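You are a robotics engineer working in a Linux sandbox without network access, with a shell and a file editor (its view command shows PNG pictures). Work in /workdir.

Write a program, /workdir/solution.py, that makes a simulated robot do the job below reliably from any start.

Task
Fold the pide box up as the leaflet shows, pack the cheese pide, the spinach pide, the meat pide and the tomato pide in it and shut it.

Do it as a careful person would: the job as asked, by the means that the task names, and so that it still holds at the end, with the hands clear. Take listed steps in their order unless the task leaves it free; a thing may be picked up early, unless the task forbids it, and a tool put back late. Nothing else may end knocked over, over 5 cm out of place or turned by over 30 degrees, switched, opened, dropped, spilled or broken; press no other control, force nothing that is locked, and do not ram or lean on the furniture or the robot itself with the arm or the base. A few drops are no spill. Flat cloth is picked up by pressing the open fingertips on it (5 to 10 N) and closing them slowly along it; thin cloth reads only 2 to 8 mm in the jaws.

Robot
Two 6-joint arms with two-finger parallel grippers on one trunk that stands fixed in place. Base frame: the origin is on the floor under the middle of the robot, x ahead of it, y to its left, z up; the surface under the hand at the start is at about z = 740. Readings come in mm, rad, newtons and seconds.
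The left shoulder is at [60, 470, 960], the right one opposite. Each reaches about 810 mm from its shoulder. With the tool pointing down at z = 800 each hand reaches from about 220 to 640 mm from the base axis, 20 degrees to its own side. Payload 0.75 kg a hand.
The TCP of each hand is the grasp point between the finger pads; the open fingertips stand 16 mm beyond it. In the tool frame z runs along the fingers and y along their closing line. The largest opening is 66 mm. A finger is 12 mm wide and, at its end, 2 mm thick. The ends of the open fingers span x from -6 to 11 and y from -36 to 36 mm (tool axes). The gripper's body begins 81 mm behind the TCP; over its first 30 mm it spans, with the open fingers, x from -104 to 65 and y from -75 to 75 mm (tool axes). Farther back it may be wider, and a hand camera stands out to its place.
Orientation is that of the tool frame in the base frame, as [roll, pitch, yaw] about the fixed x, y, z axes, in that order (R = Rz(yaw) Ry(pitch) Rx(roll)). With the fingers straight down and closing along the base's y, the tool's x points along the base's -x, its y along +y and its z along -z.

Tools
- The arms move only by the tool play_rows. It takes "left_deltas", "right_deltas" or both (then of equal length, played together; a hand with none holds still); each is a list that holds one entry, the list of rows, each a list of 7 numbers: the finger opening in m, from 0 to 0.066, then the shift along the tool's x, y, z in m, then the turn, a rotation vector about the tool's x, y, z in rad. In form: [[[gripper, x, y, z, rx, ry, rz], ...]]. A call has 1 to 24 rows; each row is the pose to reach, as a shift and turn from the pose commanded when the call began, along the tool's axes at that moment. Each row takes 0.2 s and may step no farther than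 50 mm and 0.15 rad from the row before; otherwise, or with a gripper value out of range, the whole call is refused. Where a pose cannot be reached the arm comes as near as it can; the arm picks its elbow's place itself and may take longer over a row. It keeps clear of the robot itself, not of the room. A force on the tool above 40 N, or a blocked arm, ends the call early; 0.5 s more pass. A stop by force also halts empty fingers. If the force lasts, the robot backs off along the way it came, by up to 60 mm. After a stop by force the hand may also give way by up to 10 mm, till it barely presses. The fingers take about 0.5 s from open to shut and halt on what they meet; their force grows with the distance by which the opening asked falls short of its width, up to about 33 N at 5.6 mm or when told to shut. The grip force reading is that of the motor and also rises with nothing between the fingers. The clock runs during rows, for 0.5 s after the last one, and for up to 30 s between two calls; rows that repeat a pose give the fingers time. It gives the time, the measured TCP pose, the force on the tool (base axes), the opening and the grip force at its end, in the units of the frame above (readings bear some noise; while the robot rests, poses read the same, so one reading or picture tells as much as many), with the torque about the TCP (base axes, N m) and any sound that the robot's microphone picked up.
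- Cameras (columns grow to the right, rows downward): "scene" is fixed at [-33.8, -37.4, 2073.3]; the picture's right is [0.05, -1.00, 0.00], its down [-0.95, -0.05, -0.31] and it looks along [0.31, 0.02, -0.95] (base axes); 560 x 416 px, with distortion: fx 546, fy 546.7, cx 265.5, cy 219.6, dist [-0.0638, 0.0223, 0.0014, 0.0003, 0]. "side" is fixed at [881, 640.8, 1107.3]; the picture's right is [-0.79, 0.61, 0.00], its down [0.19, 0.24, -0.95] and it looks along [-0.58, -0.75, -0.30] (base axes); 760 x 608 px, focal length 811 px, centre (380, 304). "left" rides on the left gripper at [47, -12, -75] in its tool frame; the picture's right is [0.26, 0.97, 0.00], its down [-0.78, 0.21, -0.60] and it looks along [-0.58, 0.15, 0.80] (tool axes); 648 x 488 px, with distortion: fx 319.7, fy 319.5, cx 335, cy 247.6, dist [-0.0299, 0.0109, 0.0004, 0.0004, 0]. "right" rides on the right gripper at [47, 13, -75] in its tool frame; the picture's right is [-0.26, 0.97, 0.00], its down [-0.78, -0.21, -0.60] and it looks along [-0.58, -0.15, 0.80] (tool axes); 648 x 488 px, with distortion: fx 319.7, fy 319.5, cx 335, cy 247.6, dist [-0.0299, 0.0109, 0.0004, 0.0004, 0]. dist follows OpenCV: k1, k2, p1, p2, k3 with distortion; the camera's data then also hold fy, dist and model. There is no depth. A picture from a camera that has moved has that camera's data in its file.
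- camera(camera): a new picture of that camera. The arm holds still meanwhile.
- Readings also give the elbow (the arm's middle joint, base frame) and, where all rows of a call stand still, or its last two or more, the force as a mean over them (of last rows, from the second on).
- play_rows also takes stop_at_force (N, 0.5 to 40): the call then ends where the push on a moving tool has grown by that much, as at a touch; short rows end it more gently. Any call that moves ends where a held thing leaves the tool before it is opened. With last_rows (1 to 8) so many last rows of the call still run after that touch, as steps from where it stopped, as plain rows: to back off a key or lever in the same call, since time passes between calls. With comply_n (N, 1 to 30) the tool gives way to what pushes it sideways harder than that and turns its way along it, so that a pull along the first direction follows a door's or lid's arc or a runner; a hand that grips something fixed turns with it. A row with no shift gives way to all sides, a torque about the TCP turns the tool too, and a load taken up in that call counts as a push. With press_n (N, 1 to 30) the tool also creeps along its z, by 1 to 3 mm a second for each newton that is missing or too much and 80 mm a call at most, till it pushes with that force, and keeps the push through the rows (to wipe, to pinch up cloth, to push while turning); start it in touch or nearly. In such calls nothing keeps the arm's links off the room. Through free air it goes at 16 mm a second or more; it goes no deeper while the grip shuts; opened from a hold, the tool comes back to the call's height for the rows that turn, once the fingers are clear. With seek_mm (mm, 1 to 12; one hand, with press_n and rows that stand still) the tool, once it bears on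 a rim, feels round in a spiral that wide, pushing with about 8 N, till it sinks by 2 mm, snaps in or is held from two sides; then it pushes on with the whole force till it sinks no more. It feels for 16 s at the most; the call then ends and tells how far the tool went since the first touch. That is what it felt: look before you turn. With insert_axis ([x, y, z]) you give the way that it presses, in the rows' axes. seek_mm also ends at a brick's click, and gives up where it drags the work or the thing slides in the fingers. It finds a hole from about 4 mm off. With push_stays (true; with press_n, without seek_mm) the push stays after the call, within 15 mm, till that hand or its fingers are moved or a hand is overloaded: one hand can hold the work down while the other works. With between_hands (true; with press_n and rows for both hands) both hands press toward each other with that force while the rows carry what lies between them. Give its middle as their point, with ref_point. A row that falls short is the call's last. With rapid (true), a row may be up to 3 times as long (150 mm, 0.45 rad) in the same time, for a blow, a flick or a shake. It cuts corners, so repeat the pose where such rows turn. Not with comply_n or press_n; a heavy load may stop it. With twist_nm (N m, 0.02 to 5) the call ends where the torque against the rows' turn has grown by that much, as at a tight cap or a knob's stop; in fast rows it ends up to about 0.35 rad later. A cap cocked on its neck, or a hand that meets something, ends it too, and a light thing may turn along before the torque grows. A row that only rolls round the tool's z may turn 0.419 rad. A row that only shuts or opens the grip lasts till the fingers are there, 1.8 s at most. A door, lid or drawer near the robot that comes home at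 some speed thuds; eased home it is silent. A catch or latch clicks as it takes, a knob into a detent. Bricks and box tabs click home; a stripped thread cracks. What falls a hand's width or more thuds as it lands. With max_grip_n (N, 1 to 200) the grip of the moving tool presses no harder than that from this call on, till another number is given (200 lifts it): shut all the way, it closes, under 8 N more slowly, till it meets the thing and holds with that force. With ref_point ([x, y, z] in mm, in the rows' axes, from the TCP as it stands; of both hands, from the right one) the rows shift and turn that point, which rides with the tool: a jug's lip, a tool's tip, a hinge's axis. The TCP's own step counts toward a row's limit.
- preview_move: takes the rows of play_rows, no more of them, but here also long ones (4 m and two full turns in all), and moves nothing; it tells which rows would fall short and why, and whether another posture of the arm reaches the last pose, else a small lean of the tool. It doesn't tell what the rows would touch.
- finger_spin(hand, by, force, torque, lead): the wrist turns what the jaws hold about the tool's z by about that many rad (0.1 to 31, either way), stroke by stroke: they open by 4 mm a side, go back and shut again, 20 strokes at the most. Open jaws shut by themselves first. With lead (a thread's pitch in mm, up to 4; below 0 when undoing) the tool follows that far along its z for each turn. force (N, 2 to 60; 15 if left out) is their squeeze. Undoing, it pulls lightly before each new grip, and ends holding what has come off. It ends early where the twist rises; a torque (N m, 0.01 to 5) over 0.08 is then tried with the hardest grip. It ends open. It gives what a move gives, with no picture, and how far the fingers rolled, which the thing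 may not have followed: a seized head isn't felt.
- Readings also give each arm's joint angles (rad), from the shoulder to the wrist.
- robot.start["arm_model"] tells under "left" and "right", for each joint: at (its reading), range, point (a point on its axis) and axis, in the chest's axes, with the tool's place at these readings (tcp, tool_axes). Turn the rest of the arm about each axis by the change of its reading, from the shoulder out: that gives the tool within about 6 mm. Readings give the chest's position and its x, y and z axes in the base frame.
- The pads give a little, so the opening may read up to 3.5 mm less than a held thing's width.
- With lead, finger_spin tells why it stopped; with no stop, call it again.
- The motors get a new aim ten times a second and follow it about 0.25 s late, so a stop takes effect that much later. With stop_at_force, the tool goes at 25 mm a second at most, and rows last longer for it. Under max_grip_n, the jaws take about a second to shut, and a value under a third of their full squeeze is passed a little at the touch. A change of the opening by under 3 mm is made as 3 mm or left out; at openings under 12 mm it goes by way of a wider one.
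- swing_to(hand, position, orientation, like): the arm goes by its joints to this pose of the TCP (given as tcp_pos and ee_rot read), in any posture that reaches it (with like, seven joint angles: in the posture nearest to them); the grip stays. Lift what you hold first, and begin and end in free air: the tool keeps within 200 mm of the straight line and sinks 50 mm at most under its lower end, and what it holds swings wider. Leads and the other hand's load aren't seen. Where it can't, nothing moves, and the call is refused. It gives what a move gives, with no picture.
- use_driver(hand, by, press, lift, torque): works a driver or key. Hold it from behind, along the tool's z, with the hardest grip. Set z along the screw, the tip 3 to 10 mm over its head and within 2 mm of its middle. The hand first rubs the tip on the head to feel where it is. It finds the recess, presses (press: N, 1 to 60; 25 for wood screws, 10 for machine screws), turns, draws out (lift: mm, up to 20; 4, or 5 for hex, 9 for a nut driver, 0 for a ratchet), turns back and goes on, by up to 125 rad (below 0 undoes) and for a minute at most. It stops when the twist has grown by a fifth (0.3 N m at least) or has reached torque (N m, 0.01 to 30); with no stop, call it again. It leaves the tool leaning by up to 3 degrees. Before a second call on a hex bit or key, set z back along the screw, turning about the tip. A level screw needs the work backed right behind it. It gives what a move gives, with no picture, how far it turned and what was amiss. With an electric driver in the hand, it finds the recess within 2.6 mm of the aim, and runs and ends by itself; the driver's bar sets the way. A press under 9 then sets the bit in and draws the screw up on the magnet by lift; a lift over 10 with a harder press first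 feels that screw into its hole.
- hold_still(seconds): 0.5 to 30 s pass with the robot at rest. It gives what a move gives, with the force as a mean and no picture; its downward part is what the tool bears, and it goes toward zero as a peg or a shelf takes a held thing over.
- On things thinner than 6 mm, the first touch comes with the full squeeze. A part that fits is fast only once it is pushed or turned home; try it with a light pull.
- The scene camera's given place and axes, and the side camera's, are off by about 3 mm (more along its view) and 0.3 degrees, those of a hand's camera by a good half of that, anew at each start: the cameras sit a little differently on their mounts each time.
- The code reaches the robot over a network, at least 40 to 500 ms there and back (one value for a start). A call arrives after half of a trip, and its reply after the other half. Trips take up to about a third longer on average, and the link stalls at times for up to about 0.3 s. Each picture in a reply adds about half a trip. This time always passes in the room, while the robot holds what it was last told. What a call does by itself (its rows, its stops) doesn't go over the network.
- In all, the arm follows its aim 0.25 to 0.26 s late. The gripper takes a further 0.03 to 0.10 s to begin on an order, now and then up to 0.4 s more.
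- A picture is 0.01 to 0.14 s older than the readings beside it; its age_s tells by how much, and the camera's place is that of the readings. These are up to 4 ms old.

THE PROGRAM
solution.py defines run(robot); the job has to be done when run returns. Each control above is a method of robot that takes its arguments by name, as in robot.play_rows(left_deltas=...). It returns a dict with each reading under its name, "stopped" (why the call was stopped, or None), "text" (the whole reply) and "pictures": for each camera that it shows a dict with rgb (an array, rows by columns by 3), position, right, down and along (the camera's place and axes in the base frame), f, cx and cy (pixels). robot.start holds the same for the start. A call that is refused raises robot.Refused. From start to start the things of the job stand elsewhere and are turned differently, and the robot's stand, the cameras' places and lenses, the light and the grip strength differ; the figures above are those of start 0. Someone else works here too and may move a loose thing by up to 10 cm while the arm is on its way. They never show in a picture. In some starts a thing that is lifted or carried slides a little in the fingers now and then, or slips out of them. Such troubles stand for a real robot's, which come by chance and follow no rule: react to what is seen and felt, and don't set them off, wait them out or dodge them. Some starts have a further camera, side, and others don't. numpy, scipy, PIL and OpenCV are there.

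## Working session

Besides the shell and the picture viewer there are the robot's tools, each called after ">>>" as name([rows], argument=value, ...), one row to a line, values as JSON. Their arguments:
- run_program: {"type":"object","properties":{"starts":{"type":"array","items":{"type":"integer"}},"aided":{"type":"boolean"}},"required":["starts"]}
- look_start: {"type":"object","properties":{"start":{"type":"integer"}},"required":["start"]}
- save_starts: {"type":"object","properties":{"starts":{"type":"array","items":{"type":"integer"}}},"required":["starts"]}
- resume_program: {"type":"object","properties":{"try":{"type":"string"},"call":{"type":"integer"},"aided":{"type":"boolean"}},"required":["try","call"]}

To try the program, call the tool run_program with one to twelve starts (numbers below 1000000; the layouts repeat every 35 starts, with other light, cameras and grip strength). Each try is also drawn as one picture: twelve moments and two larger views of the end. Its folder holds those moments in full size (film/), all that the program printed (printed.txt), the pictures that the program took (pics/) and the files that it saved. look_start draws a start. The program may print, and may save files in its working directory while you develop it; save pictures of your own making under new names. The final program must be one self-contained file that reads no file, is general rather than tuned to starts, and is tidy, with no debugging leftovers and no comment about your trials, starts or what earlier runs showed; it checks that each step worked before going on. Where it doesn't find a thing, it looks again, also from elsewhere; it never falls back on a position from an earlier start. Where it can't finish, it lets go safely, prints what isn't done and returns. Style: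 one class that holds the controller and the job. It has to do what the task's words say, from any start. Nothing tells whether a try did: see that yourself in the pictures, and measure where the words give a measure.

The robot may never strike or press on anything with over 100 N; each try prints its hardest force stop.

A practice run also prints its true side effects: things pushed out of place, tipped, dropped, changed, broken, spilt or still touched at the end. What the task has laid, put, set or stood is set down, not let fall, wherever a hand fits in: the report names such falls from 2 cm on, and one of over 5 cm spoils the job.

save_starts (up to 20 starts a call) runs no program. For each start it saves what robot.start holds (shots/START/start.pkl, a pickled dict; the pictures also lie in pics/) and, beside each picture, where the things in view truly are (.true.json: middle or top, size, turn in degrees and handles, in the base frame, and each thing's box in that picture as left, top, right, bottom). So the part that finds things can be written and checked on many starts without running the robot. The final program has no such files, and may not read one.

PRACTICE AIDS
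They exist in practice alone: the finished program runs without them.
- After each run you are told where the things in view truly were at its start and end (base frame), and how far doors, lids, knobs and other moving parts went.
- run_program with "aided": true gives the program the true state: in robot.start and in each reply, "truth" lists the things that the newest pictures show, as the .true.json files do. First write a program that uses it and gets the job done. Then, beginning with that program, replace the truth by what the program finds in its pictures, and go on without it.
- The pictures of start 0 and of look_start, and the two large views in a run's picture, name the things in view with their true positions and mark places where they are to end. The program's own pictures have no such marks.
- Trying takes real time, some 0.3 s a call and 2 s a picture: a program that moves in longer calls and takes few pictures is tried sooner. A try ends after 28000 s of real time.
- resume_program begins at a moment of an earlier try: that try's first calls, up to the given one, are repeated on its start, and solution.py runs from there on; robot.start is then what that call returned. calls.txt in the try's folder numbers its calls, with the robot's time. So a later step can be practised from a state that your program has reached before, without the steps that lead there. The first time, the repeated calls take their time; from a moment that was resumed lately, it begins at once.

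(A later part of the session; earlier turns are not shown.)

>>> run_program(starts=[33,37,39,52,23,18,19,20,22,35,36,38], aided=true)

```text
start 33: the program ran to its end; ended at 864 s after 446 calls; force stops 0; side effects: none; picture: runs/084_start33/film.png
truly, at the start (base frame, mm): pide box middle [288.0, -69.0, 741.0], turned -5.0 degrees; cheese pide middle [522.0, 158.0, 763.0], turned -89.0 degrees; pide box inside top [289.0, -67.0, 743.0], turned -5.0 degrees; spinach pide middle [518.0, 4.0, 762.0], turned -94.0 degrees; meat pide middle [514.0, -150.0, 762.0], turned -90.0 degrees; tomato pide middle [510.0, -304.0, 763.0], turned -95.0 degrees; pide box front wall middle [279.0, -179.0, 741.0], turned to -0.0 degrees (shut 90.0, open 0.0); pide box wall top middle [277.0, -207.0, 741.0], turned to -0.0 degrees (shut 90.0, open 0.0); pide box back wall middle [298.0, 41.0, 741.0], turned to -0.0 degrees (shut 90.0, open 0.0); pide box inner wall middle [274.0, -233.0, 741.0], turned to -0.0 degrees (shut 90.0, open 0.0); pide box lid middle [307.0, 147.0, 741.0], turned to 0.0 degrees (shut 90.0, open 0.0); pide box right front ear middle [414.0, -193.0, 741.0], turned to -0.0 degrees (shut 90.0, open 0.0); pide box left back ear middle [163.0, 53.0, 741.0], turned to 0.0 degrees (shut 90.0, open 0.0); pide box right side middle [424.0, -81.0, 741.0], turned to 0.0 degrees (shut 90.0, open 0.0); pide box left lid wing middle [182.0, 160.0, 741.0], turned to 0.0 degrees (shut 90.0, open 0.0); pide box left front ear middle [144.0, -169.0, 741.0], turned to -0.0 degrees (shut 90.0, open 0.0)
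truly, at the end (base frame, mm): pide box middle [345.0, -9.0, 741.0], turned 3.0 degrees; cheese pide middle [417.0, -1.0, 754.0], turned -89.0 degrees; pide box inside top [344.0, -8.0, 743.0], turned 3.0 degrees; spinach pide middle [270.0, -12.0, 753.0], turned -88.0 degrees; meat pide middle [376.0, -6.0, 753.0], turned -87.0 degrees; tomato pide middle [323.0, -12.0, 754.0], turned -87.0 degrees; mosaic lamp shade middle [370.0, 650.0, 799.0], turned -90.0 degrees; pide box wall top middle [349.0, -93.0, 790.0], turned to 85.8 degrees (shut 90.0, open 0.0); pide box front wall middle [350.0, -96.0, 766.0], turned to 89.4 degrees (shut 90.0, open 0.0); pide box inner wall middle [349.0, -89.0, 766.0], turned to 93.3 degrees (shut 90.0, open 0.0); pide box lid flap middle [349.0, -84.0, 771.0], turned to 87.3 degrees (shut 90.0, open 0.0); pide box right front ear middle [431.0, -88.0, 765.0], turned to 89.6 degrees (shut 90.0, open 0.0); pide box left side middle [234.0, -16.0, 766.0], turned to 91.2 degrees (shut 90.0, open 0.0); pide box left lid wing middle [238.0, -11.0, 772.0], turned to 92.2 degrees (shut 90.0, open 0.0); pide box back wall middle [340.0, 78.0, 766.0], turned to 87.3 degrees (shut 90.0, open 0.0); pide box lid middle [344.0, -2.0, 790.0], turned to 92.2 degrees (shut 90.0, open 0.0)
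truly, parts that move: pide box front wall turns from 90 (shut) to 0 (open) degrees: -0 at the start, -0.2 to 91.1 on the way, 89.4 at the end; pide box wall top turns from 90 (shut) to 0 (open) degrees: -0 at the start, -0.5 to 90.4 on the way, 85.8 at the end; pide box back wall turns from 90 (shut) to 0 (open) degrees: -0 at the start, -1.1 to 90.6 on the way, 87.3 at the end; pide box inner wall turns from 90 (shut) to 0 (open) degrees: -0 at the start, -0.1 to 123 on the way, 93.3 at the end; pide box lid turns from 90 (shut) to 0 (open) degrees: 0 at the start, -0.9 to 92.2 on the way, 92.2 at the end; pide box right front ear turns from 90 (shut) to 0 (open) degrees: -0 at the start, -21.6 to 154.5 on the way, 89.6 at the end; pide box left back ear turns from 90 (shut) to 0 (open) degrees: 0 at the start, -9.1 to 154.8 on the way, 89.5 at the end; pide box right side turns from 90 (shut) to 0 (open) degrees: 0 at the start, -0.1 to 144.1 on the way, 91.2 at the end
The box is folded, packed and shut.

start 37: the program ran to its end; ended at 909 s after 498 calls; force stops 0; side effects: none; picture: runs/084_start37/film.png
truly, at the start (base frame, mm): pide box middle [367.0, -123.0, 741.0], turned 7.0 degrees; cheese pide middle [640.0, 230.0, 763.0], turned -88.0 degrees; pide box inside top [367.0, -121.0, 743.0], turned 7.0 degrees; spinach pide middle [637.0, 76.0, 762.0], turned -93.0 degrees; meat pide middle [634.0, -78.0, 762.0], turned -89.0 degrees; tomato pide middle [632.0, -232.0, 763.0], turned -94.0 degrees; mosaic lamp shade middle [470.0, 650.0, 799.0], turned -90.0 degrees; brass shade ring middle [400.0, 770.0, 747.0], turned -90.0 degrees; pide box left side middle [233.0, -139.0, 741.0], turned to 0.0 degrees (shut 90.0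, open 0.0); pide box front wall middle [381.0, -233.0, 741.0], turned to -0.0 degrees (shut 90.0, open 0.0); pide box left front ear middle [246.0, -251.0, 741.0], turned to -0.0 degrees (shut 90.0, open 0.0); pide box wall top middle [384.0, -260.0, 741.0], turned to -0.0 degrees (shut 90.0, open 0.0); pide box inner wall middle [387.0, -286.0, 741.0], turned to -0.0 degrees (shut 90.0, open 0.0); pide box back wall middle [354.0, -13.0, 741.0], turned to -0.0 degrees (shut 90.0, open 0.0); pide box left back ear middle [219.0, -30.0, 741.0], turned to 0.0 degrees (shut 90.0, open 0.0); pide box right side middle [502.0, -106.0, 741.0], turned to 0.0 degrees (shut 90.0, open 0.0)
truly, at the end (base frame, mm): pide box middle [337.0, -10.0, 741.0], turned 0.0 degrees; cheese pide middle [411.0, -3.0, 754.0], turned -92.0 degrees; pide box inside top [337.0, -8.0, 743.0], turned 0.0 degrees; spinach pide middle [265.0, -2.0, 753.0], turned -91.0 degrees; meat pide middle [370.0, -9.0, 753.0], turned -90.0 degrees; tomato pide middle [317.0, -7.0, 754.0], turned -91.0 degrees; mosaic lamp shade middle [470.0, 650.0, 799.0], turned -90.0 degrees; pide box wall top middle [337.0, -94.0, 790.0], turned to 83.4 degrees (shut 90.0, open 0.0); pide box left front ear middle [255.0, -93.0, 765.0], turned to 89.6 degrees (shut 90.0, open 0.0); pide box front wall middle [337.0, -97.0, 766.0], turned to 89.4 degrees (shut 90.0, open 0.0); pide box inner wall middle [337.0, -90.0, 767.0], turned to 95.7 degrees (shut 90.0, open 0.0); pide box lid flap middle [337.0, -85.0, 763.0], turned to 84.9 degrees (shut 90.0, open 0.0); pide box right front ear middle [418.0, -93.0, 765.0], turned to 89.6 degrees (shut 90.0, open 0.0); brass shade ring middle [400.0, 770.0, 747.0], turned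 -90.0 degrees; pide box lid middle [337.0, -3.0, 786.0], turned to 94.8 degrees (shut 90.0, open 0.0); pide box left side middle [226.0, -10.0, 766.0], turned to 91.2 degrees (shut 90.0, open 0.0)
truly, parts that move: pide box left side turns from 90 (shut) to 0 (open) degrees: 0 at the start, -0.1 to 142.9 on the way, 91.2 at the end; pide box front wall turns from 90 (shut) to 0 (open) degrees: -0 at the start, -0.2 to 91.1 on the way, 89.4 at the end; pide box left front ear turns from 90 (shut) to 0 (open) degrees: -0 at the start, -22.8 to 156.9 on the way, 89.6 at the end; pide box wall top turns from 90 (shut) to 0 (open) degrees: -0 at the start, -0.1 to 90.4 on the way, 83.4 at the end; pide box inner wall turns from 90 (shut) to 0 (open) degrees: -0 at the start, -0 to 123.5 on the way, 95.7 at the end; pide box back wall turns from 90 (shut) to 0 (open) degrees: -0 at the start, -0.4 to 90.5 on the way, 87.5 at the end; pide box left back ear turns from 90 (shut) to 0 (open) degrees: 0 at the start, -19.2 to 154.2 on the way, 89.5 at the end; pide box right side turns from 90 (shut) to 0 (open) degrees: 0 at the start, 0 to 142.4 on the way, 91 at the end
The box is folded, packed and shut.

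start 39: the program ran to its end; ended at 887 s after 471 calls; force stops 0; side effects: none; picture: runs/084_start39/film.png
truly, at the start (base frame, mm): pide box middle [262.0, -35.0, 741.0], turned -2.0 degrees; cheese pide middle [522.0, 203.0, 763.0], turned -88.0 degrees; pide box inside top [262.0, -33.0, 743.0], turned -2.0 degrees; spinach pide middle [519.0, 49.0, 762.0], turned -93.0 degrees; meat pide middle [515.0, -105.0, 762.0], turned -89.0 degrees; tomato pide middle [511.0, -259.0, 763.0], turned -94.0 degrees; pide box front wall middle [259.0, -145.0, 741.0], turned to -0.0 degrees (shut 90.0, open 0.0); pide box right front ear middle [394.0, -151.0, 741.0], turned to -0.0 degrees (shut 90.0, open 0.0); pide box wall top middle [258.0, -173.0, 741.0], turned to -0.0 degrees (shut 90.0, open 0.0); pide box inner wall middle [257.0, -200.0, 741.0], turned to -0.0 degrees (shut 90.0, open 0.0); pide box right side middle [397.0, -38.0, 741.0], turned to 0.0 degrees (shut 90.0, open 0.0); pide box left front ear middle [123.0, -143.0, 741.0], turned to -0.0 degrees (shut 90.0, open 0.0); pide box back wall middle [265.0, 76.0, 741.0], turned to -0.0 degrees (shut 90.0, open 0.0); pide board middle [517.0, -28.0, 746.0], turned -91.0 degrees; pide box right back ear middle [400.0, 72.0, 741.0], turned to 0.0 degrees (shut 90.0, open 0.0); pide box left side middle [126.0, -31.0, 741.0], turned to 0.0 degrees (shut 90.0, open 0.0)
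truly, at the end (base frame, mm): pide box middle [349.0, -28.0, 741.0], turned 4.0 degrees; cheese pide middle [424.0, -18.0, 754.0], turned -85.0 degrees; pide box inside top [349.0, -27.0, 743.0], turned 4.0 degrees; spinach pide middle [275.0, -24.0, 753.0], turned -85.0 degrees; meat pide middle [383.0, -25.0, 753.0], turned -86.0 degrees; tomato pide middle [330.0, -32.0, 754.0], turned -86.0 degrees; mosaic lamp shade middle [370.0, 650.0, 799.0], turned -90.0 degrees; pide box left front ear middle [274.0, -118.0, 765.0], turned to 89.6 degrees (shut 90.0, open 0.0); pide box wall top middle [356.0, -111.0, 790.0], turned to 76.0 degrees (shut 90.0, open 0.0); pide box front wall middle [356.0, -115.0, 766.0], turned to 89.6 degrees (shut 90.0, open 0.0); pide box inner wall middle [356.0, -108.0, 768.0], turned to 102.9 degrees (shut 90.0, open 0.0); pide box lid flap middle [355.0, -103.0, 772.0], turned to 87.7 degrees (shut 90.0, open 0.0); pide box right front ear middle [438.0, -105.0, 765.0], turned to 89.6 degrees (shut 90.0, open 0.0); pide box left side middle [239.0, -37.0, 766.0], turned to 91.2 degrees (shut 90.0, open 0.0); pide box left lid wing middle [243.0, -33.0, 772.0], turned to 91.5 degrees (shut 90.0, open 0.0); brass shade ring middle [300.0, 770.0, 747.0], turned -90.0 degrees
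truly, parts that move: pide box front wall turns from 90 (shut) to 0 (open) degrees: -0 at the start, -0.3 to 90.9 on the way, 89.6 at the end; pide box right front ear turns from 90 (shut) to 0 (open) degrees: -0 at the start, -22.4 to 154.8 on the way, 89.6 at the end; pide box wall top turns from 90 (shut) to 0 (open) degrees: -0 at the start, -0.7 to 79.6 on the way, 76 at the end; pide box inner wall turns from 90 (shut) to 0 (open) degrees: -0 at the start, -0 to 123.3 on the way, 102.9 at the end; pide box right side turns from 90 (shut) to 0 (open) degrees: 0 at the start, 0 to 144.1 on the way, 90.8 at the end; pide box left front ear turns from 90 (shut) to 0 (open) degrees: -0 at the start, -22.3 to 156.2 on the way, 89.6 at the end; pide box back wall turns from 90 (shut) to 0 (open) degrees: -0 at the start, -0.9 to 90.6 on the way, 87.3 at the end; pide box right back ear turns from 90 (shut) to 0 (open) degrees: 0 at the start, -22.4 to 145.1 on the way, 89.5 at the end
Could not fold the near wing: the near wing is not in the jaws
The box is folded, packed and shut.

start 52: the program ran to its end; ended at 920 s after 456 calls; force stops 0; side effects: none; picture: runs/084_start52/film.png
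truly, at the start (base frame, mm): pide box middle [343.0, -158.0, 741.0], turned -12.0 degrees; cheese pide middle [576.0, 172.0, 763.0], turned -88.0 degrees; pide box inside top [343.0, -156.0, 743.0], turned -12.0 degrees; spinach pide middle [574.0, 18.0, 762.0], turned -93.0 degrees; meat pide middle [573.0, -136.0, 762.0], turned -89.0 degrees; tomato pide middle [572.0, -290.0, 763.0], turned -94.0 degrees; pide box front wall middle [319.0, -266.0, 741.0], turned to -0.0 degrees (shut 90.0, open 0.0); pide box wall top middle [314.0, -293.0, 741.0], turned to -0.0 degrees (shut 90.0, open 0.0); pide box inner wall middle [308.0, -319.0, 741.0], turned to -0.0 degrees (shut 90.0, open 0.0); pide box lid middle [388.0, 53.0, 741.0], turned to 0.0 degrees (shut 90.0, open 0.0); pide box right front ear middle [452.0, -296.0, 741.0], turned to -0.0 degrees (shut 90.0, open 0.0); pide box left lid wing middle [266.0, 83.0, 741.0], turned to 0.0 degrees (shut 90.0, open 0.0); pide box lid flap middle [409.0, 152.0, 741.0], turned to 0.0 degrees (shut 90.0, open 0.0); pide box right side middle [475.0, -187.0, 741.0], turned to 0.0 degrees (shut 90.0, open 0.0); pide box left front ear middle [187.0, -240.0, 741.0], turned to -0.0 degrees (shut 90.0, open 0.0); pide box back wall middle [366.0, -50.0, 741.0], turned to -0.0 degrees (shut 90.0, open 0.0)
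truly, at the end (base frame, mm): pide box middle [345.0, -17.0, 741.0], turned 0.0 degrees; cheese pide middle [421.0, -13.0, 754.0], turned -92.0 degrees; pide box inside top [345.0, -15.0, 743.0], turned 0.0 degrees; spinach pide middle [272.0, -15.0, 753.0], turned -90.0 degrees; meat pide middle [379.0, -15.0, 753.0], turned -92.0 degrees; tomato pide middle [326.0, -12.0, 754.0], turned -89.0 degrees; mosaic lamp shade middle [420.0, 650.0, 799.0], turned -90.0 degrees; pide box wall top middle [345.0, -100.0, 790.0], turned to 87.1 degrees (shut 90.0, open 0.0); pide box left front ear middle [264.0, -100.0, 765.0], turned to 89.6 degrees (shut 90.0, open 0.0); pide box front wall middle [345.0, -104.0, 766.0], turned to 89.4 degrees (shut 90.0, open 0.0); pide box inner wall middle [345.0, -96.0, 766.0], turned to 92.3 degrees (shut 90.0, open 0.0); pide box lid flap middle [345.0, -92.0, 772.0], turned to 87.4 degrees (shut 90.0, open 0.0); pide box right front ear middle [427.0, -100.0, 765.0], turned to 89.6 degrees (shut 90.0, open 0.0); brass shade ring middle [350.0, 770.0, 747.0], turned -90.0 degrees; pide box left lid wing middle [239.0, -13.0, 772.0], turned to 91.7 degrees (shut 90.0, open 0.0); pide box left side middle [234.0, -17.0, 766.0], turned to 91.2 degrees (shut 90.0, open 0.0)
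truly, parts that move: pide box front wall turns from 90 (shut) to 0 (open) degrees: -0 at the start, -0.3 to 90.7 on the way, 89.4 at the end; pide box wall top turns from 90 (shut) to 0 (open) degrees: -0 at the start, -0.6 to 90.3 on the way, 87.1 at the end; pide box inner wall turns from 90 (shut) to 0 (open) degrees: -0 at the start, -0 to 124.1 on the way, 92.3 at the end; pide box lid turns from 90 (shut) to 0 (open) degrees: 0 at the start, -1 to 92 on the way, 91.9 at the end; pide box right front ear turns from 90 (shut) to 0 (open) degrees: -0 at the start, -22.2 to 155.5 on the way, 89.6 at the end; pide box left lid wing turns from 90 (shut) to 0 (open) degrees: 0 at the start, 0 to 172 on the way, 91.7 at the end; pide box lid flap turns from 90 (shut) to 0 (open) degrees: 0 at the start, -17.2 to 109 on the way, 87.4 at the end; pide box right side turns from 90 (shut) to 0 (open) degrees: 0 at the start, -0.1 to 142.8 on the way, 91.3 at the end
The box is folded, packed and shut.

start 23: the program ran to its end; ended at 902 s after 462 calls; force stops 0; side effects: none; picture: runs/084_start23/film.png
truly, at the start (base frame, mm): pide box middle [298.0, -56.0, 741.0], turned -13.0 degrees; cheese pide middle [557.0, 206.0, 763.0], turned -85.0 degrees; pide box inside top [298.0, -54.0, 743.0], turned -13.0 degrees; spinach pide middle [563.0, 52.0, 762.0], turned -90.0 degrees; meat pide middle [568.0, -102.0, 762.0], turned -86.0 degrees; tomato pide middle [573.0, -256.0, 763.0], turned -91.0 degrees; pide box right front ear middle [405.0, -196.0, 741.0], turned to -0.0 degrees (shut 90.0, open 0.0); pide box lid middle [347.0, 155.0, 741.0], turned to 0.0 degrees (shut 90.0, open 0.0); pide box back wall middle [323.0, 52.0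, 741.0], turned to -0.0 degrees (shut 90.0, open 0.0); pide box right side middle [430.0, -86.0, 741.0], turned to 0.0 degrees (shut 90.0, open 0.0); pide box left lid wing middle [225.0, 186.0, 741.0], turned to 0.0 degrees (shut 90.0, open 0.0); pide box lid flap middle [370.0, 254.0, 741.0], turned to 0.0 degrees (shut 90.0, open 0.0); pide box front wall middle [273.0, -164.0, 741.0], turned to -0.0 degrees (shut 90.0, open 0.0); pide box wall top middle [267.0, -190.0, 741.0], turned to -0.0 degrees (shut 90.0, open 0.0); pide box inner wall middle [261.0, -216.0, 741.0], turned to -0.0 degrees (shut 90.0, open 0.0); pide box right lid wing middle [470.0, 130.0, 741.0], turned to 0.0 degrees (shut 90.0, open 0.0)
truly, at the end (base frame, mm): pide box middle [332.0, -4.0, 741.0], turned 2.0 degrees; cheese pide middle [404.0, 1.0, 754.0], turned -90.0 degrees; pide box inside top [331.0, -3.0, 743.0], turned 2.0 degrees; spinach pide middle [255.0, -5.0, 753.0], turned -89.0 degrees; meat pide middle [362.0, 4.0, 753.0], turned -89.0 degrees; tomato pide middle [307.0, -4.0, 754.0], turned -88.0 degrees; mosaic lamp shade middle [420.0, 650.0, 799.0], turned -90.0 degrees; pide box wall top middle [334.0, -88.0, 790.0], turned to 86.2 degrees (shut 90.0, open 0.0); pide box left front ear middle [253.0, -90.0, 765.0], turned to 89.6 degrees (shut 90.0, open 0.0); pide box front wall middle [334.0, -91.0, 766.0], turned to 89.4 degrees (shut 90.0, open 0.0); pide box inner wall middle [334.0, -84.0, 766.0], turned to 93.0 degrees (shut 90.0, open 0.0); pide box lid flap middle [334.0, -80.0, 763.0], turned to 84.8 degrees (shut 90.0, open 0.0); pide box right front ear middle [416.0, -85.0, 765.0], turned to 89.6 degrees (shut 90.0, open 0.0); brass shade ring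 middle [350.0, 770.0, 747.0], turned -90.0 degrees; pide box back wall middle [329.0, 83.0, 766.0], turned to 87.5 degrees (shut 90.0, open 0.0); pide box left back ear middle [245.0, 76.0, 765.0], turned to 89.5 degrees (shut 90.0, open 0.0)
truly, parts that move: pide box right front ear turns from 90 (shut) to 0 (open) degrees: -0 at the start, -22.1 to 154.2 on the way, 89.6 at the end; pide box lid turns from 90 (shut) to 0 (open) degrees: 0 at the start, -0.6 to 94.8 on the way, 94.7 at the end; pide box back wall turns from 90 (shut) to 0 (open) degrees: -0 at the start, -0.9 to 90.6 on the way, 87.5 at the end; pide box right side turns from 90 (shut) to 0 (open) degrees: 0 at the start, 0 to 143.2 on the way, 91.3 at the end; pide box left lid wing turns from 90 (shut) to 0 (open) degrees: 0 at the start, 0 to 172 on the way, 93.3 at the end; pide box lid flap turns from 90 (shut) to 0 (open) degrees: 0 at the start, -14.6 to 107.6 on the way, 84.8 at the end; pide box front wall turns from 90 (shut) to 0 (open) degrees: -0 at the start, -0.3 to 90.7 on the way, 89.4 at the end; pide box wall top turns from 90 (shut) to 0 (open) degrees: -0 at the start, -0.2 to 91.2 on the way, 86.2 at the end
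The box is folded, packed and shut.

start 18: the program ran to its end; ended at 943 s after 532 calls; force stops 0; side effects: none; picture: runs/084_start18/film.png
truly, at the start (base frame, mm): pide box middle [273.0, 7.0, 741.0], turned -14.0 degrees; cheese pide middle [516.0, 233.0, 763.0], turned -87.0 degrees; pide box inside top [274.0, 9.0, 743.0], turned -14.0 degrees; spinach pide middle [517.0, 79.0, 762.0], turned -92.0 degrees; meat pide middle [518.0, -75.0, 762.0], turned -88.0 degrees; tomato pide middle [519.0, -229.0, 763.0], turned -93.0 degrees; mosaic lamp shade middle [370.0, 700.0, 799.0], turned -90.0 degrees; pide box right front ear middle [378.0, -134.0, 741.0], turned to -0.0 degrees (shut 90.0, open 0.0); pide box front wall middle [247.0, -100.0, 741.0], turned to -0.0 degrees (shut 90.0, open 0.0); pide box wall top middle [240.0, -127.0, 741.0], turned to -0.0 degrees (shut 90.0, open 0.0); pide box right side middle [405.0, -25.0, 741.0], turned to 0.0 degrees (shut 90.0, open 0.0); pide box inner wall middle [234.0, -153.0, 741.0], turned to -0.0 degrees (shut 90.0, open 0.0); brass shade ring middle [300.0, 820.0, 747.0], turned -90.0 degrees; pide board middle [517.0, 2.0, 746.0], turned -90.0 degrees; pide box right back ear middle [431.0, 82.0, 741.0], turned to 0.0 degrees (shut 90.0, open 0.0); pide box back wall middle [299.0, 115.0, 741.0], turned to -0.0 degrees (shut 90.0, open 0.0)
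truly, at the end (base frame, mm): pide box middle [338.0, -15.0, 741.0], turned 2.0 degrees; cheese pide middle [411.0, -8.0, 754.0], turned -90.0 degrees; pide box inside top [338.0, -13.0, 743.0], turned 2.0 degrees; spinach pide middle [264.0, -14.0, 753.0], turned -89.0 degrees; meat pide middle [369.0, -11.0, 753.0], turned -88.0 degrees; tomato pide middle [317.0, -12.0, 754.0], turned -90.0 degrees; mosaic lamp shade middle [370.0, 700.0, 799.0], turned -90.0 degrees; pide box wall top middle [341.0, -98.0, 790.0], turned to 85.7 degrees (shut 90.0, open 0.0); pide box front wall middle [341.0, -102.0, 766.0], turned to 89.4 degrees (shut 90.0, open 0.0); pide box inner wall middle [341.0, -95.0, 766.0], turned to 93.6 degrees (shut 90.0, open 0.0); pide box lid flap middle [341.0, -90.0, 764.0], turned to 85.0 degrees (shut 90.0, open 0.0); pide box right front ear middle [423.0, -95.0, 765.0], turned to 89.6 degrees (shut 90.0, open 0.0); pide box left side middle [227.0, -19.0, 766.0], turned to 91.1 degrees (shut 90.0, open 0.0); pide box left lid wing middle [232.0, -14.0, 768.0], turned to 91.8 degrees (shut 90.0, open 0.0); pide box lid middle [338.0, -8.0, 787.0], turned to 94.5 degrees (shut 90.0, open 0.0)
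truly, parts that move: pide box right front ear turns from 90 (shut) to 0 (open) degrees: -0 at the start, -21.2 to 155.4 on the way, 89.6 at the end; pide box front wall turns from 90 (shut) to 0 (open) degrees: -0 at the start, -0.3 to 90.9 on the way, 89.4 at the end; pide box wall top turns from 90 (shut) to 0 (open) degrees: -0 at the start, -0.3 to 90.2 on the way, 85.7 at the end; pide box right side turns from 90 (shut) to 0 (open) degrees: 0 at the start, -0.1 to 142.3 on the way, 91.1 at the end; pide box inner wall turns from 90 (shut) to 0 (open) degrees: -0 at the start, -0 to 124.6 on the way, 93.6 at the end; pide box right back ear turns from 90 (shut) to 0 (open) degrees: 0 at the start, -17.4 to 148.6 on the way, 89.5 at the end; pide box back wall turns from 90 (shut) to 0 (open) degrees: -0 at the start, -0.7 to 90.6 on the way, 87.5 at the end; pide box lid turns from 90 (shut) to 0 (open) degrees: 0 at the start, -0.6 to 94.5 on the way, 94.5 at the end
Could not raise the lid: the flap stays flat
The box is folded, packed and shut.

start 19: the program ran to its end; ended at 1045 s after 479 calls; force stops 0; side effects: none; picture: runs/084_start19/film.png
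truly, at the start (base frame, mm): pide box middle [299.0, 39.0, 741.0], turned 4.0 degrees; cheese pide middle [561.0, -157.0, 763.0], turned 93.0 degrees; pide box inside top [299.0, 40.0, 743.0], turned 4.0 degrees; spinach pide middle [561.0, -3.0, 762.0], turned 88.0 degrees; meat pide middle [561.0, 151.0, 762.0], turned 92.0 degrees; tomato pide middle [561.0, 305.0, 763.0], turned 87.0 degrees; pide box wall top middle [308.0, -99.0, 741.0], turned to -0.0 degrees (shut 90.0, open 0.0); pide box inner wall middle [310.0, -126.0, 741.0], turned to -0.0 degrees (shut 90.0, open 0.0); pide box front wall middle [306.0, -72.0, 741.0], turned to -0.0 degrees (shut 90.0, open 0.0); pide box right front ear middle [441.0, -65.0, 741.0], turned to -0.0 degrees (shut 90.0, open 0.0); pide box right side middle [434.0, 47.0, 741.0], turned to 0.0 degrees (shut 90.0, open 0.0); pide box left front ear middle [171.0, -82.0, 741.0], turned to -0.0 degrees (shut 90.0, open 0.0); pide box right lid wing middle [410.0, 266.0, 741.0], turned to 0.0 degrees (shut 90.0, open 0.0); pide box left side middle [163.0, 30.0, 741.0], turned to 0.0 degrees (shut 90.0, open 0.0); pide box right back ear middle [427.0, 157.0, 741.0], turned to 0.0 degrees (shut 90.0, open 0.0); pide box lid middle [285.0, 254.0, 741.0], turned to 0.0 degrees (shut 90.0, open 0.0)
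truly, at the end (base frame, mm): pide box middle [357.0, -19.0, 741.0], turned 3.0 degrees; cheese pide middle [431.0, -11.0, 754.0], turned 95.0 degrees; pide box inside top [357.0, -17.0, 743.0], turned 3.0 degrees; spinach pide middle [281.0, -20.0, 753.0], turned 91.0 degrees; meat pide middle [387.0, -14.0, 753.0], turned 95.0 degrees; tomato pide middle [336.0, -16.0, 754.0], turned 93.0 degrees; pide box left front ear middle [279.0, -106.0, 765.0], turned to 89.6 degrees (shut 90.0, open 0.0); pide box wall top middle [361.0, -102.0, 790.0], turned to 86.8 degrees (shut 90.0, open 0.0); pide box front wall middle [361.0, -105.0, 766.0], turned to 89.4 degrees (shut 90.0, open 0.0); pide box inner wall middle [361.0, -98.0, 766.0], turned to 92.4 degrees (shut 90.0, open 0.0); pide box lid flap middle [361.0, -94.0, 772.0], turned to 87.5 degrees (shut 90.0, open 0.0); pide box right front ear middle [443.0, -98.0, 765.0], turned to 89.6 degrees (shut 90.0, open 0.0); pide box left side middle [246.0, -24.0, 766.0], turned to 91.0 degrees (shut 90.0, open 0.0); pide box left lid wing middle [251.0, -20.0, 772.0], turned to 93.1 degrees (shut 90.0, open 0.0); pide box lid middle [357.0, -11.0, 790.0], turned to 92.0 degrees (shut 90.0, open 0.0)
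truly, parts that move: pide box wall top turns from 90 (shut) to 0 (open) degrees: -0 at the start, -0.7 to 91.5 on the way, 86.8 at the end; pide box inner wall turns from 90 (shut) to 0 (open) degrees: -0 at the start, -0 to 122.6 on the way, 92.4 at the end; pide box front wall turns from 90 (shut) to 0 (open) degrees: -0 at the start, -0.2 to 90.7 on the way, 89.4 at the end; pide box right front ear turns from 90 (shut) to 0 (open) degrees: -0 at the start, -22.6 to 154.6 on the way, 89.6 at the end; pide box right side turns from 90 (shut) to 0 (open) degrees: 0 at the start, -0.1 to 143.4 on the way, 91.2 at the end; pide box left front ear turns from 90 (shut) to 0 (open) degrees: -0 at the start, -22.8 to 157 on the way, 89.6 at the end; pide box right lid wing turns from 90 (shut) to 0 (open) degrees: 0 at the start, -0.4 to 172 on the way, 93.4 at the end; pide box left side turns from 90 (shut) to 0 (open) degrees: 0 at the start, 0 to 142 on the way, 91 at the end
Could not fold the flap: the fold has not held
The box is folded, packed and shut.

start 20: the program ran to its end; ended at 853 s after 447 calls; force stops 0; side effects: none; picture: runs/084_start20/film.png
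truly, at the start (base frame, mm): pide box middle [374.0, -46.0, 742.0], turned 9.0 degrees; cheese pide middle [589.0, 211.0, 763.0], turned -88.0 degrees; pide box inside top [374.0, -44.0, 743.0], turned 9.0 degrees; spinach pide middle [585.0, 57.0, 762.0], turned -93.0 degrees; meat pide middle [581.0, -97.0, 762.0], turned -89.0 degrees; tomato pide middle [577.0, -251.0, 763.0], turned -94.0 degrees; pide box lid middle [341.0, 168.0, 741.0], turned to 0.0 degrees (shut 90.0, open 0.0); pide box back wall middle [357.0, 63.0, 742.0], turned to -0.0 degrees (shut 90.0, open 0.0); pide box left lid wing middle [217.0, 152.0, 741.0], turned to 0.0 degrees (shut 90.0, open 0.0); pide box lid flap middle [326.0, 268.0, 741.0], turned to 0.0 degrees (shut 90.0, open 0.0); pide box left back ear middle [223.0, 42.0, 742.0], turned to 0.0 degrees (shut 90.0, open 0.0); pide box right lid wing middle [465.0, 190.0, 741.0], turned to 0.0 degrees (shut 90.0, open 0.0); pide box right back ear middle [491.0, 83.0, 742.0], turned to 0.0 degrees (shut 90.0, open 0.0); pide box left side middle [240.0, -67.0, 742.0], turned to 0.0 degrees (shut 90.0, open 0.0); pide box right side middle [508.0, -26.0, 742.0], turned to 0.0 degrees (shut 90.0, open 0.0); pide board middle [583.0, -20.0, 746.0], turned -91.0 degrees
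truly, at the end (base frame, mm): pide box middle [334.0, -9.0, 741.0], turned 0.0 degrees; cheese pide middle [408.0, -1.0, 754.0], turned -91.0 degrees; pide box inside top [334.0, -7.0, 743.0], turned 0.0 degrees; spinach pide middle [259.0, -2.0, 753.0], turned -90.0 degrees; meat pide middle [366.0, -4.0, 753.0], turned -91.0 degrees; tomato pide middle [311.0, -4.0, 754.0], turned -91.0 degrees; mosaic lamp shade middle [420.0, 650.0, 799.0], turned -90.0 degrees; pide box wall top middle [334.0, -93.0, 790.0], turned to 86.2 degrees (shut 90.0, open 0.0); pide box left front ear middle [252.0, -93.0, 765.0], turned to 89.6 degrees (shut 90.0, open 0.0); pide box front wall middle [334.0, -96.0, 766.0], turned to 89.4 degrees (shut 90.0, open 0.0); pide box inner wall middle [334.0, -89.0, 766.0], turned to 93.0 degrees (shut 90.0, open 0.0); pide box lid flap middle [334.0, -84.0, 763.0], turned to 84.8 degrees (shut 90.0, open 0.0); pide box right front ear middle [416.0, -92.0, 765.0], turned to 89.6 degrees (shut 90.0, open 0.0); pide box back wall middle [333.0, 78.0, 766.0], turned to 87.5 degrees (shut 90.0, open 0.0); pide box left back ear middle [249.0, 74.0, 765.0], turned to 89.5 degrees (shut 90.0, open 0.0); pide box left side middle [223.0, -10.0, 766.0], turned to 91.2 degrees (shut 90.0, open 0.0)
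truly, parts that move: pide box lid turns from 90 (shut) to 0 (open) degrees: 0 at the start, -0.6 to 94.8 on the way, 94.7 at the end; pide box back wall turns from 90 (shut) to 0 (open) degrees: -0 at the start, -0.5 to 90.5 on the way, 87.5 at the end; pide box left lid wing turns from 90 (shut) to 0 (open) degrees: 0 at the start, 0 to 172 on the way, 92.4 at the end; pide box lid flap turns from 90 (shut) to 0 (open) degrees: 0 at the start, -15 to 109 on the way, 84.8 at the end; pide box left back ear turns from 90 (shut) to 0 (open) degrees: 0 at the start, -22.4 to 152.8 on the way, 89.5 at the end; pide box right lid wing turns from 90 (shut) to 0 (open) degrees: 0 at the start, 0 to 172 on the way, 91.2 at the end; pide box right back ear turns from 90 (shut) to 0 (open) degrees: 0 at the start, -21.9 to 150.2 on the way, 89.5 at the end; pide box left side turns from 90 (shut) to 0 (open) degrees: 0 at the start, 0 to 144.1 on the way, 91.2 at the end
The box is folded, packed and shut.

start 22: the program ran to its end; ended at 1092 s after 499 calls; force stops 0; side effects: none; picture: runs/084_start22/film.png
truly, at the start (base frame, mm): pide box middle [367.0, -108.0, 741.0], turned 9.0 degrees; cheese pide middle [545.0, 296.0, 763.0], turned -83.0 degrees; pide box inside top [367.0, -106.0, 743.0], turned 9.0 degrees; spinach pide middle [555.0, 143.0, 762.0], turned -88.0 degrees; meat pide middle [566.0, -11.0, 762.0], turned -84.0 degrees; tomato pide middle [576.0, -165.0, 763.0], turned -89.0 degrees; pide box lid flap middle [317.0, 206.0, 741.0], turned to 0.0 degrees (shut 90.0, open 0.0); pide box left side middle [233.0, -129.0, 741.0], turned to 0.0 degrees (shut 90.0, open 0.0); pide box lid middle [333.0, 106.0, 741.0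], turned to 0.0 degrees (shut 90.0, open 0.0); pide box right lid wing middle [456.0, 129.0, 741.0], turned to 0.0 degrees (shut 90.0, open 0.0); pide box front wall middle [385.0, -217.0, 741.0], turned to -0.0 degrees (shut 90.0, open 0.0); pide box back wall middle [350.0, 2.0, 741.0], turned to -0.0 degrees (shut 90.0, open 0.0); pide box wall top middle [389.0, -244.0, 741.0], turned to -0.0 degrees (shut 90.0, open 0.0); pide box left front ear middle [251.0, -240.0, 741.0], turned to -0.0 degrees (shut 90.0, open 0.0); pide box left back ear middle [216.0, -20.0, 741.0], turned to 0.0 degrees (shut 90.0, open 0.0); pide box inner wall middle [394.0, -271.0, 741.0], turned to -0.0 degrees (shut 90.0, open 0.0)
truly, at the end (base frame, mm): pide box middle [337.0, -7.0, 741.0], turned 0.0 degrees; cheese pide middle [411.0, -4.0, 754.0], turned -90.0 degrees; pide box inside top [337.0, -5.0, 743.0], turned 0.0 degrees; spinach pide middle [261.0, -2.0, 753.0], turned -91.0 degrees; meat pide middle [369.0, -3.0, 753.0], turned -88.0 degrees; tomato pide middle [313.0, -6.0, 754.0], turned -90.0 degrees; mosaic lamp shade middle [420.0, 700.0, 799.0], turned -90.0 degrees; pide box wall top middle [337.0, -90.0, 790.0], turned to 86.7 degrees (shut 90.0, open 0.0); pide box left front ear middle [256.0, -90.0, 765.0], turned to 89.6 degrees (shut 90.0, open 0.0); pide box front wall middle [337.0, -93.0, 766.0], turned to 89.4 degrees (shut 90.0, open 0.0); pide box inner wall middle [337.0, -86.0, 766.0], turned to 92.5 degrees (shut 90.0, open 0.0); pide box lid flap middle [337.0, -82.0, 763.0], turned to 84.9 degrees (shut 90.0, open 0.0); pide box right front ear middle [419.0, -90.0, 765.0], turned to 89.6 degrees (shut 90.0, open 0.0); pide box back wall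 middle [337.0, 81.0, 766.0], turned to 87.5 degrees (shut 90.0, open 0.0); pide box left back ear middle [253.0, 77.0, 765.0], turned to 89.5 degrees (shut 90.0, open 0.0)
truly, parts that move: pide box lid flap turns from 90 (shut) to 0 (open) degrees: 0 at the start, -11 to 108.8 on the way, 84.9 at the end; pide box left side turns from 90 (shut) to 0 (open) degrees: 0 at the start, 0 to 143.7 on the way, 91.2 at the end; pide box lid turns from 90 (shut) to 0 (open) degrees: 0 at the start, -0.7 to 94.9 on the way, 94.8 at the end; pide box right lid wing turns from 90 (shut) to 0 (open) degrees: 0 at the start, -0.1 to 172 on the way, 92.9 at the end; pide box front wall turns from 90 (shut) to 0 (open) degrees: -0 at the start, -0.2 to 90.7 on the way, 89.4 at the end; pide box back wall turns from 90 (shut) to 0 (open) degrees: -0 at the start, -1 to 90.6 on the way, 87.5 at the end; pide box wall top turns from 90 (shut) to 0 (open) degrees: -0 at the start, -0.4 to 90.6 on the way, 86.7 at the end; pide box left front ear turns from 90 (shut) to 0 (open) degrees: -0 at the start, -22.5 to 157 on the way, 89.6 at the end
The box is folded, packed and shut.

start 35: the program ran to its end; ended at 1051 s after 439 calls; force stops 0; side effects: none; picture: runs/084_start35/film.png
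truly, at the start (base frame, mm): pide box middle [307.0, -75.0, 741.0], turned 21.0 degrees; cheese pide middle [562.0, 227.0, 763.0], turned -86.0 degrees; pide box inside top [306.0, -73.0, 743.0], turned 21.0 degrees; spinach pide middle [565.0, 73.0, 762.0], turned -91.0 degrees; meat pide middle [567.0, -81.0, 762.0], turned -87.0 degrees; tomato pide middle [569.0, -235.0, 763.0], turned -92.0 degrees; pide box right lid wing middle [346.0, 175.0, 741.0], turned to 0.0 degrees (shut 90.0, open 0.0); pide box right back ear middle [394.0, 77.0, 741.0], turned to 0.0 degrees (shut 90.0, open 0.0); pide box lid middle [230.0, 127.0, 741.0], turned to -0.0 degrees (shut 90.0, open 0.0); pide box back wall middle [267.0, 29.0, 741.0], turned to -0.0 degrees (shut 90.0, open 0.0); pide box lid flap middle [194.0, 222.0, 741.0], turned to 0.0 degrees (shut 90.0, open 0.0); pide box right side middle [433.0, -26.0, 741.0], turned to 0.0 degrees (shut 90.0, open 0.0); pide box front wall middle [346.0, -178.0, 741.0], turned to -0.0 degrees (shut 90.0, open 0.0); pide box wall top middle [356.0, -204.0, 741.0], turned to -0.0 degrees (shut 90.0, open 0.0); pide box inner wall middle [365.0, -229.0, 741.0], turned to -0.0 degrees (shut 90.0, open 0.0); pide board middle [566.0, -4.0, 746.0], turned -89.0 degrees
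truly, at the end (base frame, mm): pide box middle [340.0, -10.0, 741.0], turned 4.0 degrees; cheese pide middle [413.0, 2.0, 754.0], turned -89.0 degrees; pide box inside top [340.0, -8.0, 743.0], turned 4.0 degrees; spinach pide middle [265.0, -10.0, 753.0], turned -87.0 degrees; meat pide middle [371.0, -4.0, 753.0], turned -87.0 degrees; tomato pide middle [319.0, -11.0, 754.0], turned -87.0 degrees; pide box wall top middle [346.0, -93.0, 790.0], turned to 86.0 degrees (shut 90.0, open 0.0); mosaic lamp shade middle [420.0, 700.0, 799.0], turned -90.0 degrees; pide box left front ear middle [264.0, -98.0, 765.0], turned to 89.6 degrees (shut 90.0, open 0.0); pide box front wall middle [346.0, -96.0, 766.0], turned to 89.4 degrees (shut 90.0, open 0.0); pide box inner wall middle [345.0, -89.0, 766.0], turned to 93.2 degrees (shut 90.0, open 0.0); pide box lid flap middle [345.0, -85.0, 768.0], turned to 86.5 degrees (shut 90.0, open 0.0); pide box right front ear middle [427.0, -88.0, 765.0], turned to 89.6 degrees (shut 90.0, open 0.0); pide box left side middle [230.0, -17.0, 766.0], turned to 91.2 degrees (shut 90.0, open 0.0); pide box lid middle [340.0, -3.0, 789.0], turned to 93.1 degrees (shut 90.0, open 0.0); pide box back wall middle [335.0, 78.0, 766.0], turned to 87.4 degrees (shut 90.0, open 0.0)
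truly, parts that move: pide box right lid wing turns from 90 (shut) to 0 (open) degrees: 0 at the start, 0 to 170.3 on the way, 91.7 at the end; pide box right back ear turns from 90 (shut) to 0 (open) degrees: 0 at the start, -19.1 to 146.3 on the way, 89.5 at the end; pide box lid turns from 90 (shut) to 0 (open) degrees: -0 at the start, -0.4 to 93.1 on the way, 93.1 at the end; pide box back wall turns from 90 (shut) to 0 (open) degrees: -0 at the start, -0.6 to 90.6 on the way, 87.4 at the end; pide box lid flap turns from 90 (shut) to 0 (open) degrees: 0 at the start, -18.7 to 109.3 on the way, 86.5 at the end; pide box right side turns from 90 (shut) to 0 (open) degrees: 0 at the start, -0.1 to 142.9 on the way, 91.1 at the end; pide box front wall turns from 90 (shut) to 0 (open) degrees: -0 at the start, -0.3 to 90.7 on the way, 89.4 at the end; pide box wall top turns from 90 (shut) to 0 (open) degrees: -0 at the start, -0.6 to 90.8 on the way, 86 at the end
The box is folded, packed and shut.

start 36: the program ran to its end; ended at 834 s after 448 calls; force stops 0; side effects: none; picture: runs/084_start36/film.png
truly, at the start (base frame, mm): pide box middle [287.0, 98.0, 741.0], turned 13.0 degrees; cheese pide middle [513.0, 234.0, 763.0], turned -86.0 degrees; pide box inside top [287.0, 100.0, 743.0], turned 13.0 degrees; spinach pide middle [515.0, 80.0, 762.0], turned -91.0 degrees; meat pide middle [517.0, -74.0, 762.0], turned -87.0 degrees; tomato pide middle [519.0, -228.0, 763.0], turned -92.0 degrees; pide box inner wall middle [324.0, -63.0, 741.0], turned to -0.0 degrees (shut 90.0, open 0.0); pide box wall top middle [318.0, -37.0, 741.0], turned to -0.0 degrees (shut 90.0, open 0.0); pide box front wall middle [312.0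, -10.0, 741.0], turned to -0.0 degrees (shut 90.0, open 0.0); pide box right front ear middle [445.0, 19.0, 741.0], turned to -0.0 degrees (shut 90.0, open 0.0); pide box left front ear middle [180.0, -42.0, 741.0], turned to -0.0 degrees (shut 90.0, open 0.0); pide box right back ear middle [395.0, 236.0, 741.0], turned to 0.0 degrees (shut 90.0, open 0.0); pide box right lid wing middle [361.0, 340.0, 741.0], turned to 0.0 degrees (shut 90.0, open 0.0); pide board middle [516.0, 3.0, 746.0], turned -89.0 degrees; pide box back wall middle [263.0, 206.0, 741.0], turned to -0.0 degrees (shut 90.0, open 0.0); pide box right side middle [420.0, 128.0, 741.0], turned to 0.0 degrees (shut 90.0, open 0.0)
truly, at the end (base frame, mm): pide box middle [342.0, -11.0, 741.0], turned 2.0 degrees; cheese pide middle [415.0, -6.0, 754.0], turned -90.0 degrees; pide box inside top [342.0, -9.0, 743.0], turned 2.0 degrees; spinach pide middle [268.0, -7.0, 753.0], turned -89.0 degrees; meat pide middle [373.0, -7.0, 753.0], turned -89.0 degrees; tomato pide middle [321.0, -8.0, 754.0], turned -89.0 degrees; pide box wall top middle [344.0, -94.0, 790.0], turned to 87.2 degrees (shut 90.0, open 0.0); pide box left front ear middle [263.0, -97.0, 765.0], turned to 89.6 degrees (shut 90.0, open 0.0); pide box front wall middle [344.0, -97.0, 766.0], turned to 89.4 degrees (shut 90.0, open 0.0); pide box lid flap middle [344.0, -86.0, 773.0], turned to 87.8 degrees (shut 90.0, open 0.0); pide box inner wall middle [344.0, -90.0, 766.0], turned to 92.0 degrees (shut 90.0, open 0.0); pide box right front ear middle [426.0, -91.0, 765.0], turned to 89.6 degrees (shut 90.0, open 0.0); mosaic lamp shade middle [370.0, 800.0, 799.0], turned -90.0 degrees; pide box left side middle [231.0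, -14.0, 766.0], turned to 91.2 degrees (shut 90.0, open 0.0); pide box back wall middle [339.0, 77.0, 766.0], turned to 87.3 degrees (shut 90.0, open 0.0); pide box lid middle [341.0, -3.0, 791.0], turned to 91.6 degrees (shut 90.0, open 0.0)
truly, parts that move: pide box inner wall turns from 90 (shut) to 0 (open) degrees: -0 at the start, -0 to 123.4 on the way, 92 at the end; pide box wall top turns from 90 (shut) to 0 (open) degrees: -0 at the start, -0.6 to 91.4 on the way, 87.2 at the end; pide box front wall turns from 90 (shut) to 0 (open) degrees: -0 at the start, -0.3 to 90.7 on the way, 89.4 at the end; pide box right front ear turns from 90 (shut) to 0 (open) degrees: -0 at the start, -22 to 154.7 on the way, 89.6 at the end; pide box left front ear turns from 90 (shut) to 0 (open) degrees: -0 at the start, -22.5 to 157.3 on the way, 89.6 at the end; pide box right back ear turns from 90 (shut) to 0 (open) degrees: 0 at the start, -21.5 to 150.2 on the way, 89.5 at the end; pide box right lid wing turns from 90 (shut) to 0 (open) degrees: 0 at the start, 0 to 172 on the way, 92.2 at the end; pide box back wall turns from 90 (shut) to 0 (open) degrees: -0 at the start, -0.6 to 90.6 on the way, 87.3 at the end
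The box is folded, packed and shut.

start 38: the program ran to its end; ended at 841 s after 449 calls; force stops 0; side effects: none; picture: runs/084_start38/film.png
truly, at the start (base frame, mm): pide box middle [325.0, 60.0, 741.0], turned 1.0 degrees; cheese pide middle [545.0, 286.0, 763.0], turned -83.0 degrees; pide box inside top [325.0, 62.0, 743.0], turned 1.0 degrees; spinach pide middle [556.0, 132.0, 762.0], turned -88.0 degrees; meat pide middle [566.0, -22.0, 762.0], turned -84.0 degrees; tomato pide middle [576.0, -175.0, 763.0], turned -89.0 degrees; pide box inner wall middle [327.0, -105.0, 741.0], turned to -0.0 degrees (shut 90.0, open 0.0); pide box wall top middle [326.0, -78.0, 741.0], turned to -0.0 degrees (shut 90.0, open 0.0); pide box front wall middle [326.0, -51.0, 741.0], turned to -0.0 degrees (shut 90.0, open 0.0); pide box right front ear middle [462.0, -51.0, 741.0], turned to -0.0 degrees (shut 90.0, open 0.0); pide box left front ear middle [190.0, -54.0, 741.0], turned to -0.0 degrees (shut 90.0, open 0.0); pide box lid middle [323.0, 276.0, 741.0], turned to 0.0 degrees (shut 90.0, open 0.0); pide box back wall middle [324.0, 171.0, 741.0], turned to -0.0 degrees (shut 90.0, open 0.0); pide box right lid wing middle [448.0, 281.0, 741.0], turned to 0.0 degrees (shut 90.0, open 0.0); pide box lid flap middle [322.0, 377.0, 741.0], turned to 0.0 degrees (shut 90.0, open 0.0); pide box right back ear middle [459.0, 172.0, 741.0], turned to 0.0 degrees (shut 90.0, open 0.0)
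truly, at the end (base frame, mm): pide box middle [358.0, -14.0, 741.0], turned 2.0 degrees; cheese pide middle [433.0, -5.0, 754.0], turned -87.0 degrees; pide box inside top [358.0, -12.0, 743.0], turned 2.0 degrees; spinach pide middle [284.0, -11.0, 753.0], turned -87.0 degrees; meat pide middle [391.0, -9.0, 753.0], turned -89.0 degrees; tomato pide middle [336.0, -14.0, 754.0], turned -88.0 degrees; pide box wall top middle [361.0, -97.0, 790.0], turned to 87.4 degrees (shut 90.0, open 0.0); pide box left front ear middle [279.0, -100.0, 765.0], turned to 89.6 degrees (shut 90.0, open 0.0); pide box front wall middle [361.0, -100.0, 766.0], turned to 89.4 degrees (shut 90.0, open 0.0); pide box inner wall middle [361.0, -93.0, 766.0], turned to 91.7 degrees (shut 90.0, open 0.0); pide box lid flap middle [361.0, -89.0, 767.0], turned to 86.2 degrees (shut 90.0, open 0.0); pide box right front ear middle [443.0, -94.0, 765.0], turned to 89.6 degrees (shut 90.0, open 0.0); mosaic lamp shade middle [420.0, 750.0, 799.0], turned -90.0 degrees; pide box left side middle [247.0, -18.0, 766.0], turned to 91.2 degrees (shut 90.0, open 0.0); pide box left lid wing middle [251.0, -14.0, 770.0], turned to 91.1 degrees (shut 90.0, open 0.0); pide box lid middle [357.0, -6.0, 788.0], turned to 93.4 degrees (shut 90.0, open 0.0)
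truly, parts that move: pide box inner wall turns from 90 (shut) to 0 (open) degrees: -0 at the start, -0 to 124 on the way, 91.7 at the end; pide box wall top turns from 90 (shut) to 0 (open) degrees: -0 at the start, -0.3 to 91.2 on the way, 87.4 at the end; pide box front wall turns from 90 (shut) to 0 (open) degrees: -0 at the start, -0.2 to 90.8 on the way, 89.4 at the end; pide box right front ear turns from 90 (shut) to 0 (open) degrees: -0 at the start, -22 to 154.7 on the way, 89.6 at the end; pide box left front ear turns from 90 (shut) to 0 (open) degrees: -0 at the start, -22.4 to 157.1 on the way, 89.6 at the end; pide box lid turns from 90 (shut) to 0 (open) degrees: 0 at the start, -0.7 to 93.4 on the way, 93.4 at the end; pide box back wall turns from 90 (shut) to 0 (open) degrees: -0 at the start, -1.2 to 90.6 on the way, 87.4 at the end; pide box right lid wing turns from 90 (shut) to 0 (open) degrees: 0 at the start, 0 to 172 on the way, 91.9 at the end
The box is folded, packed and shut.
```

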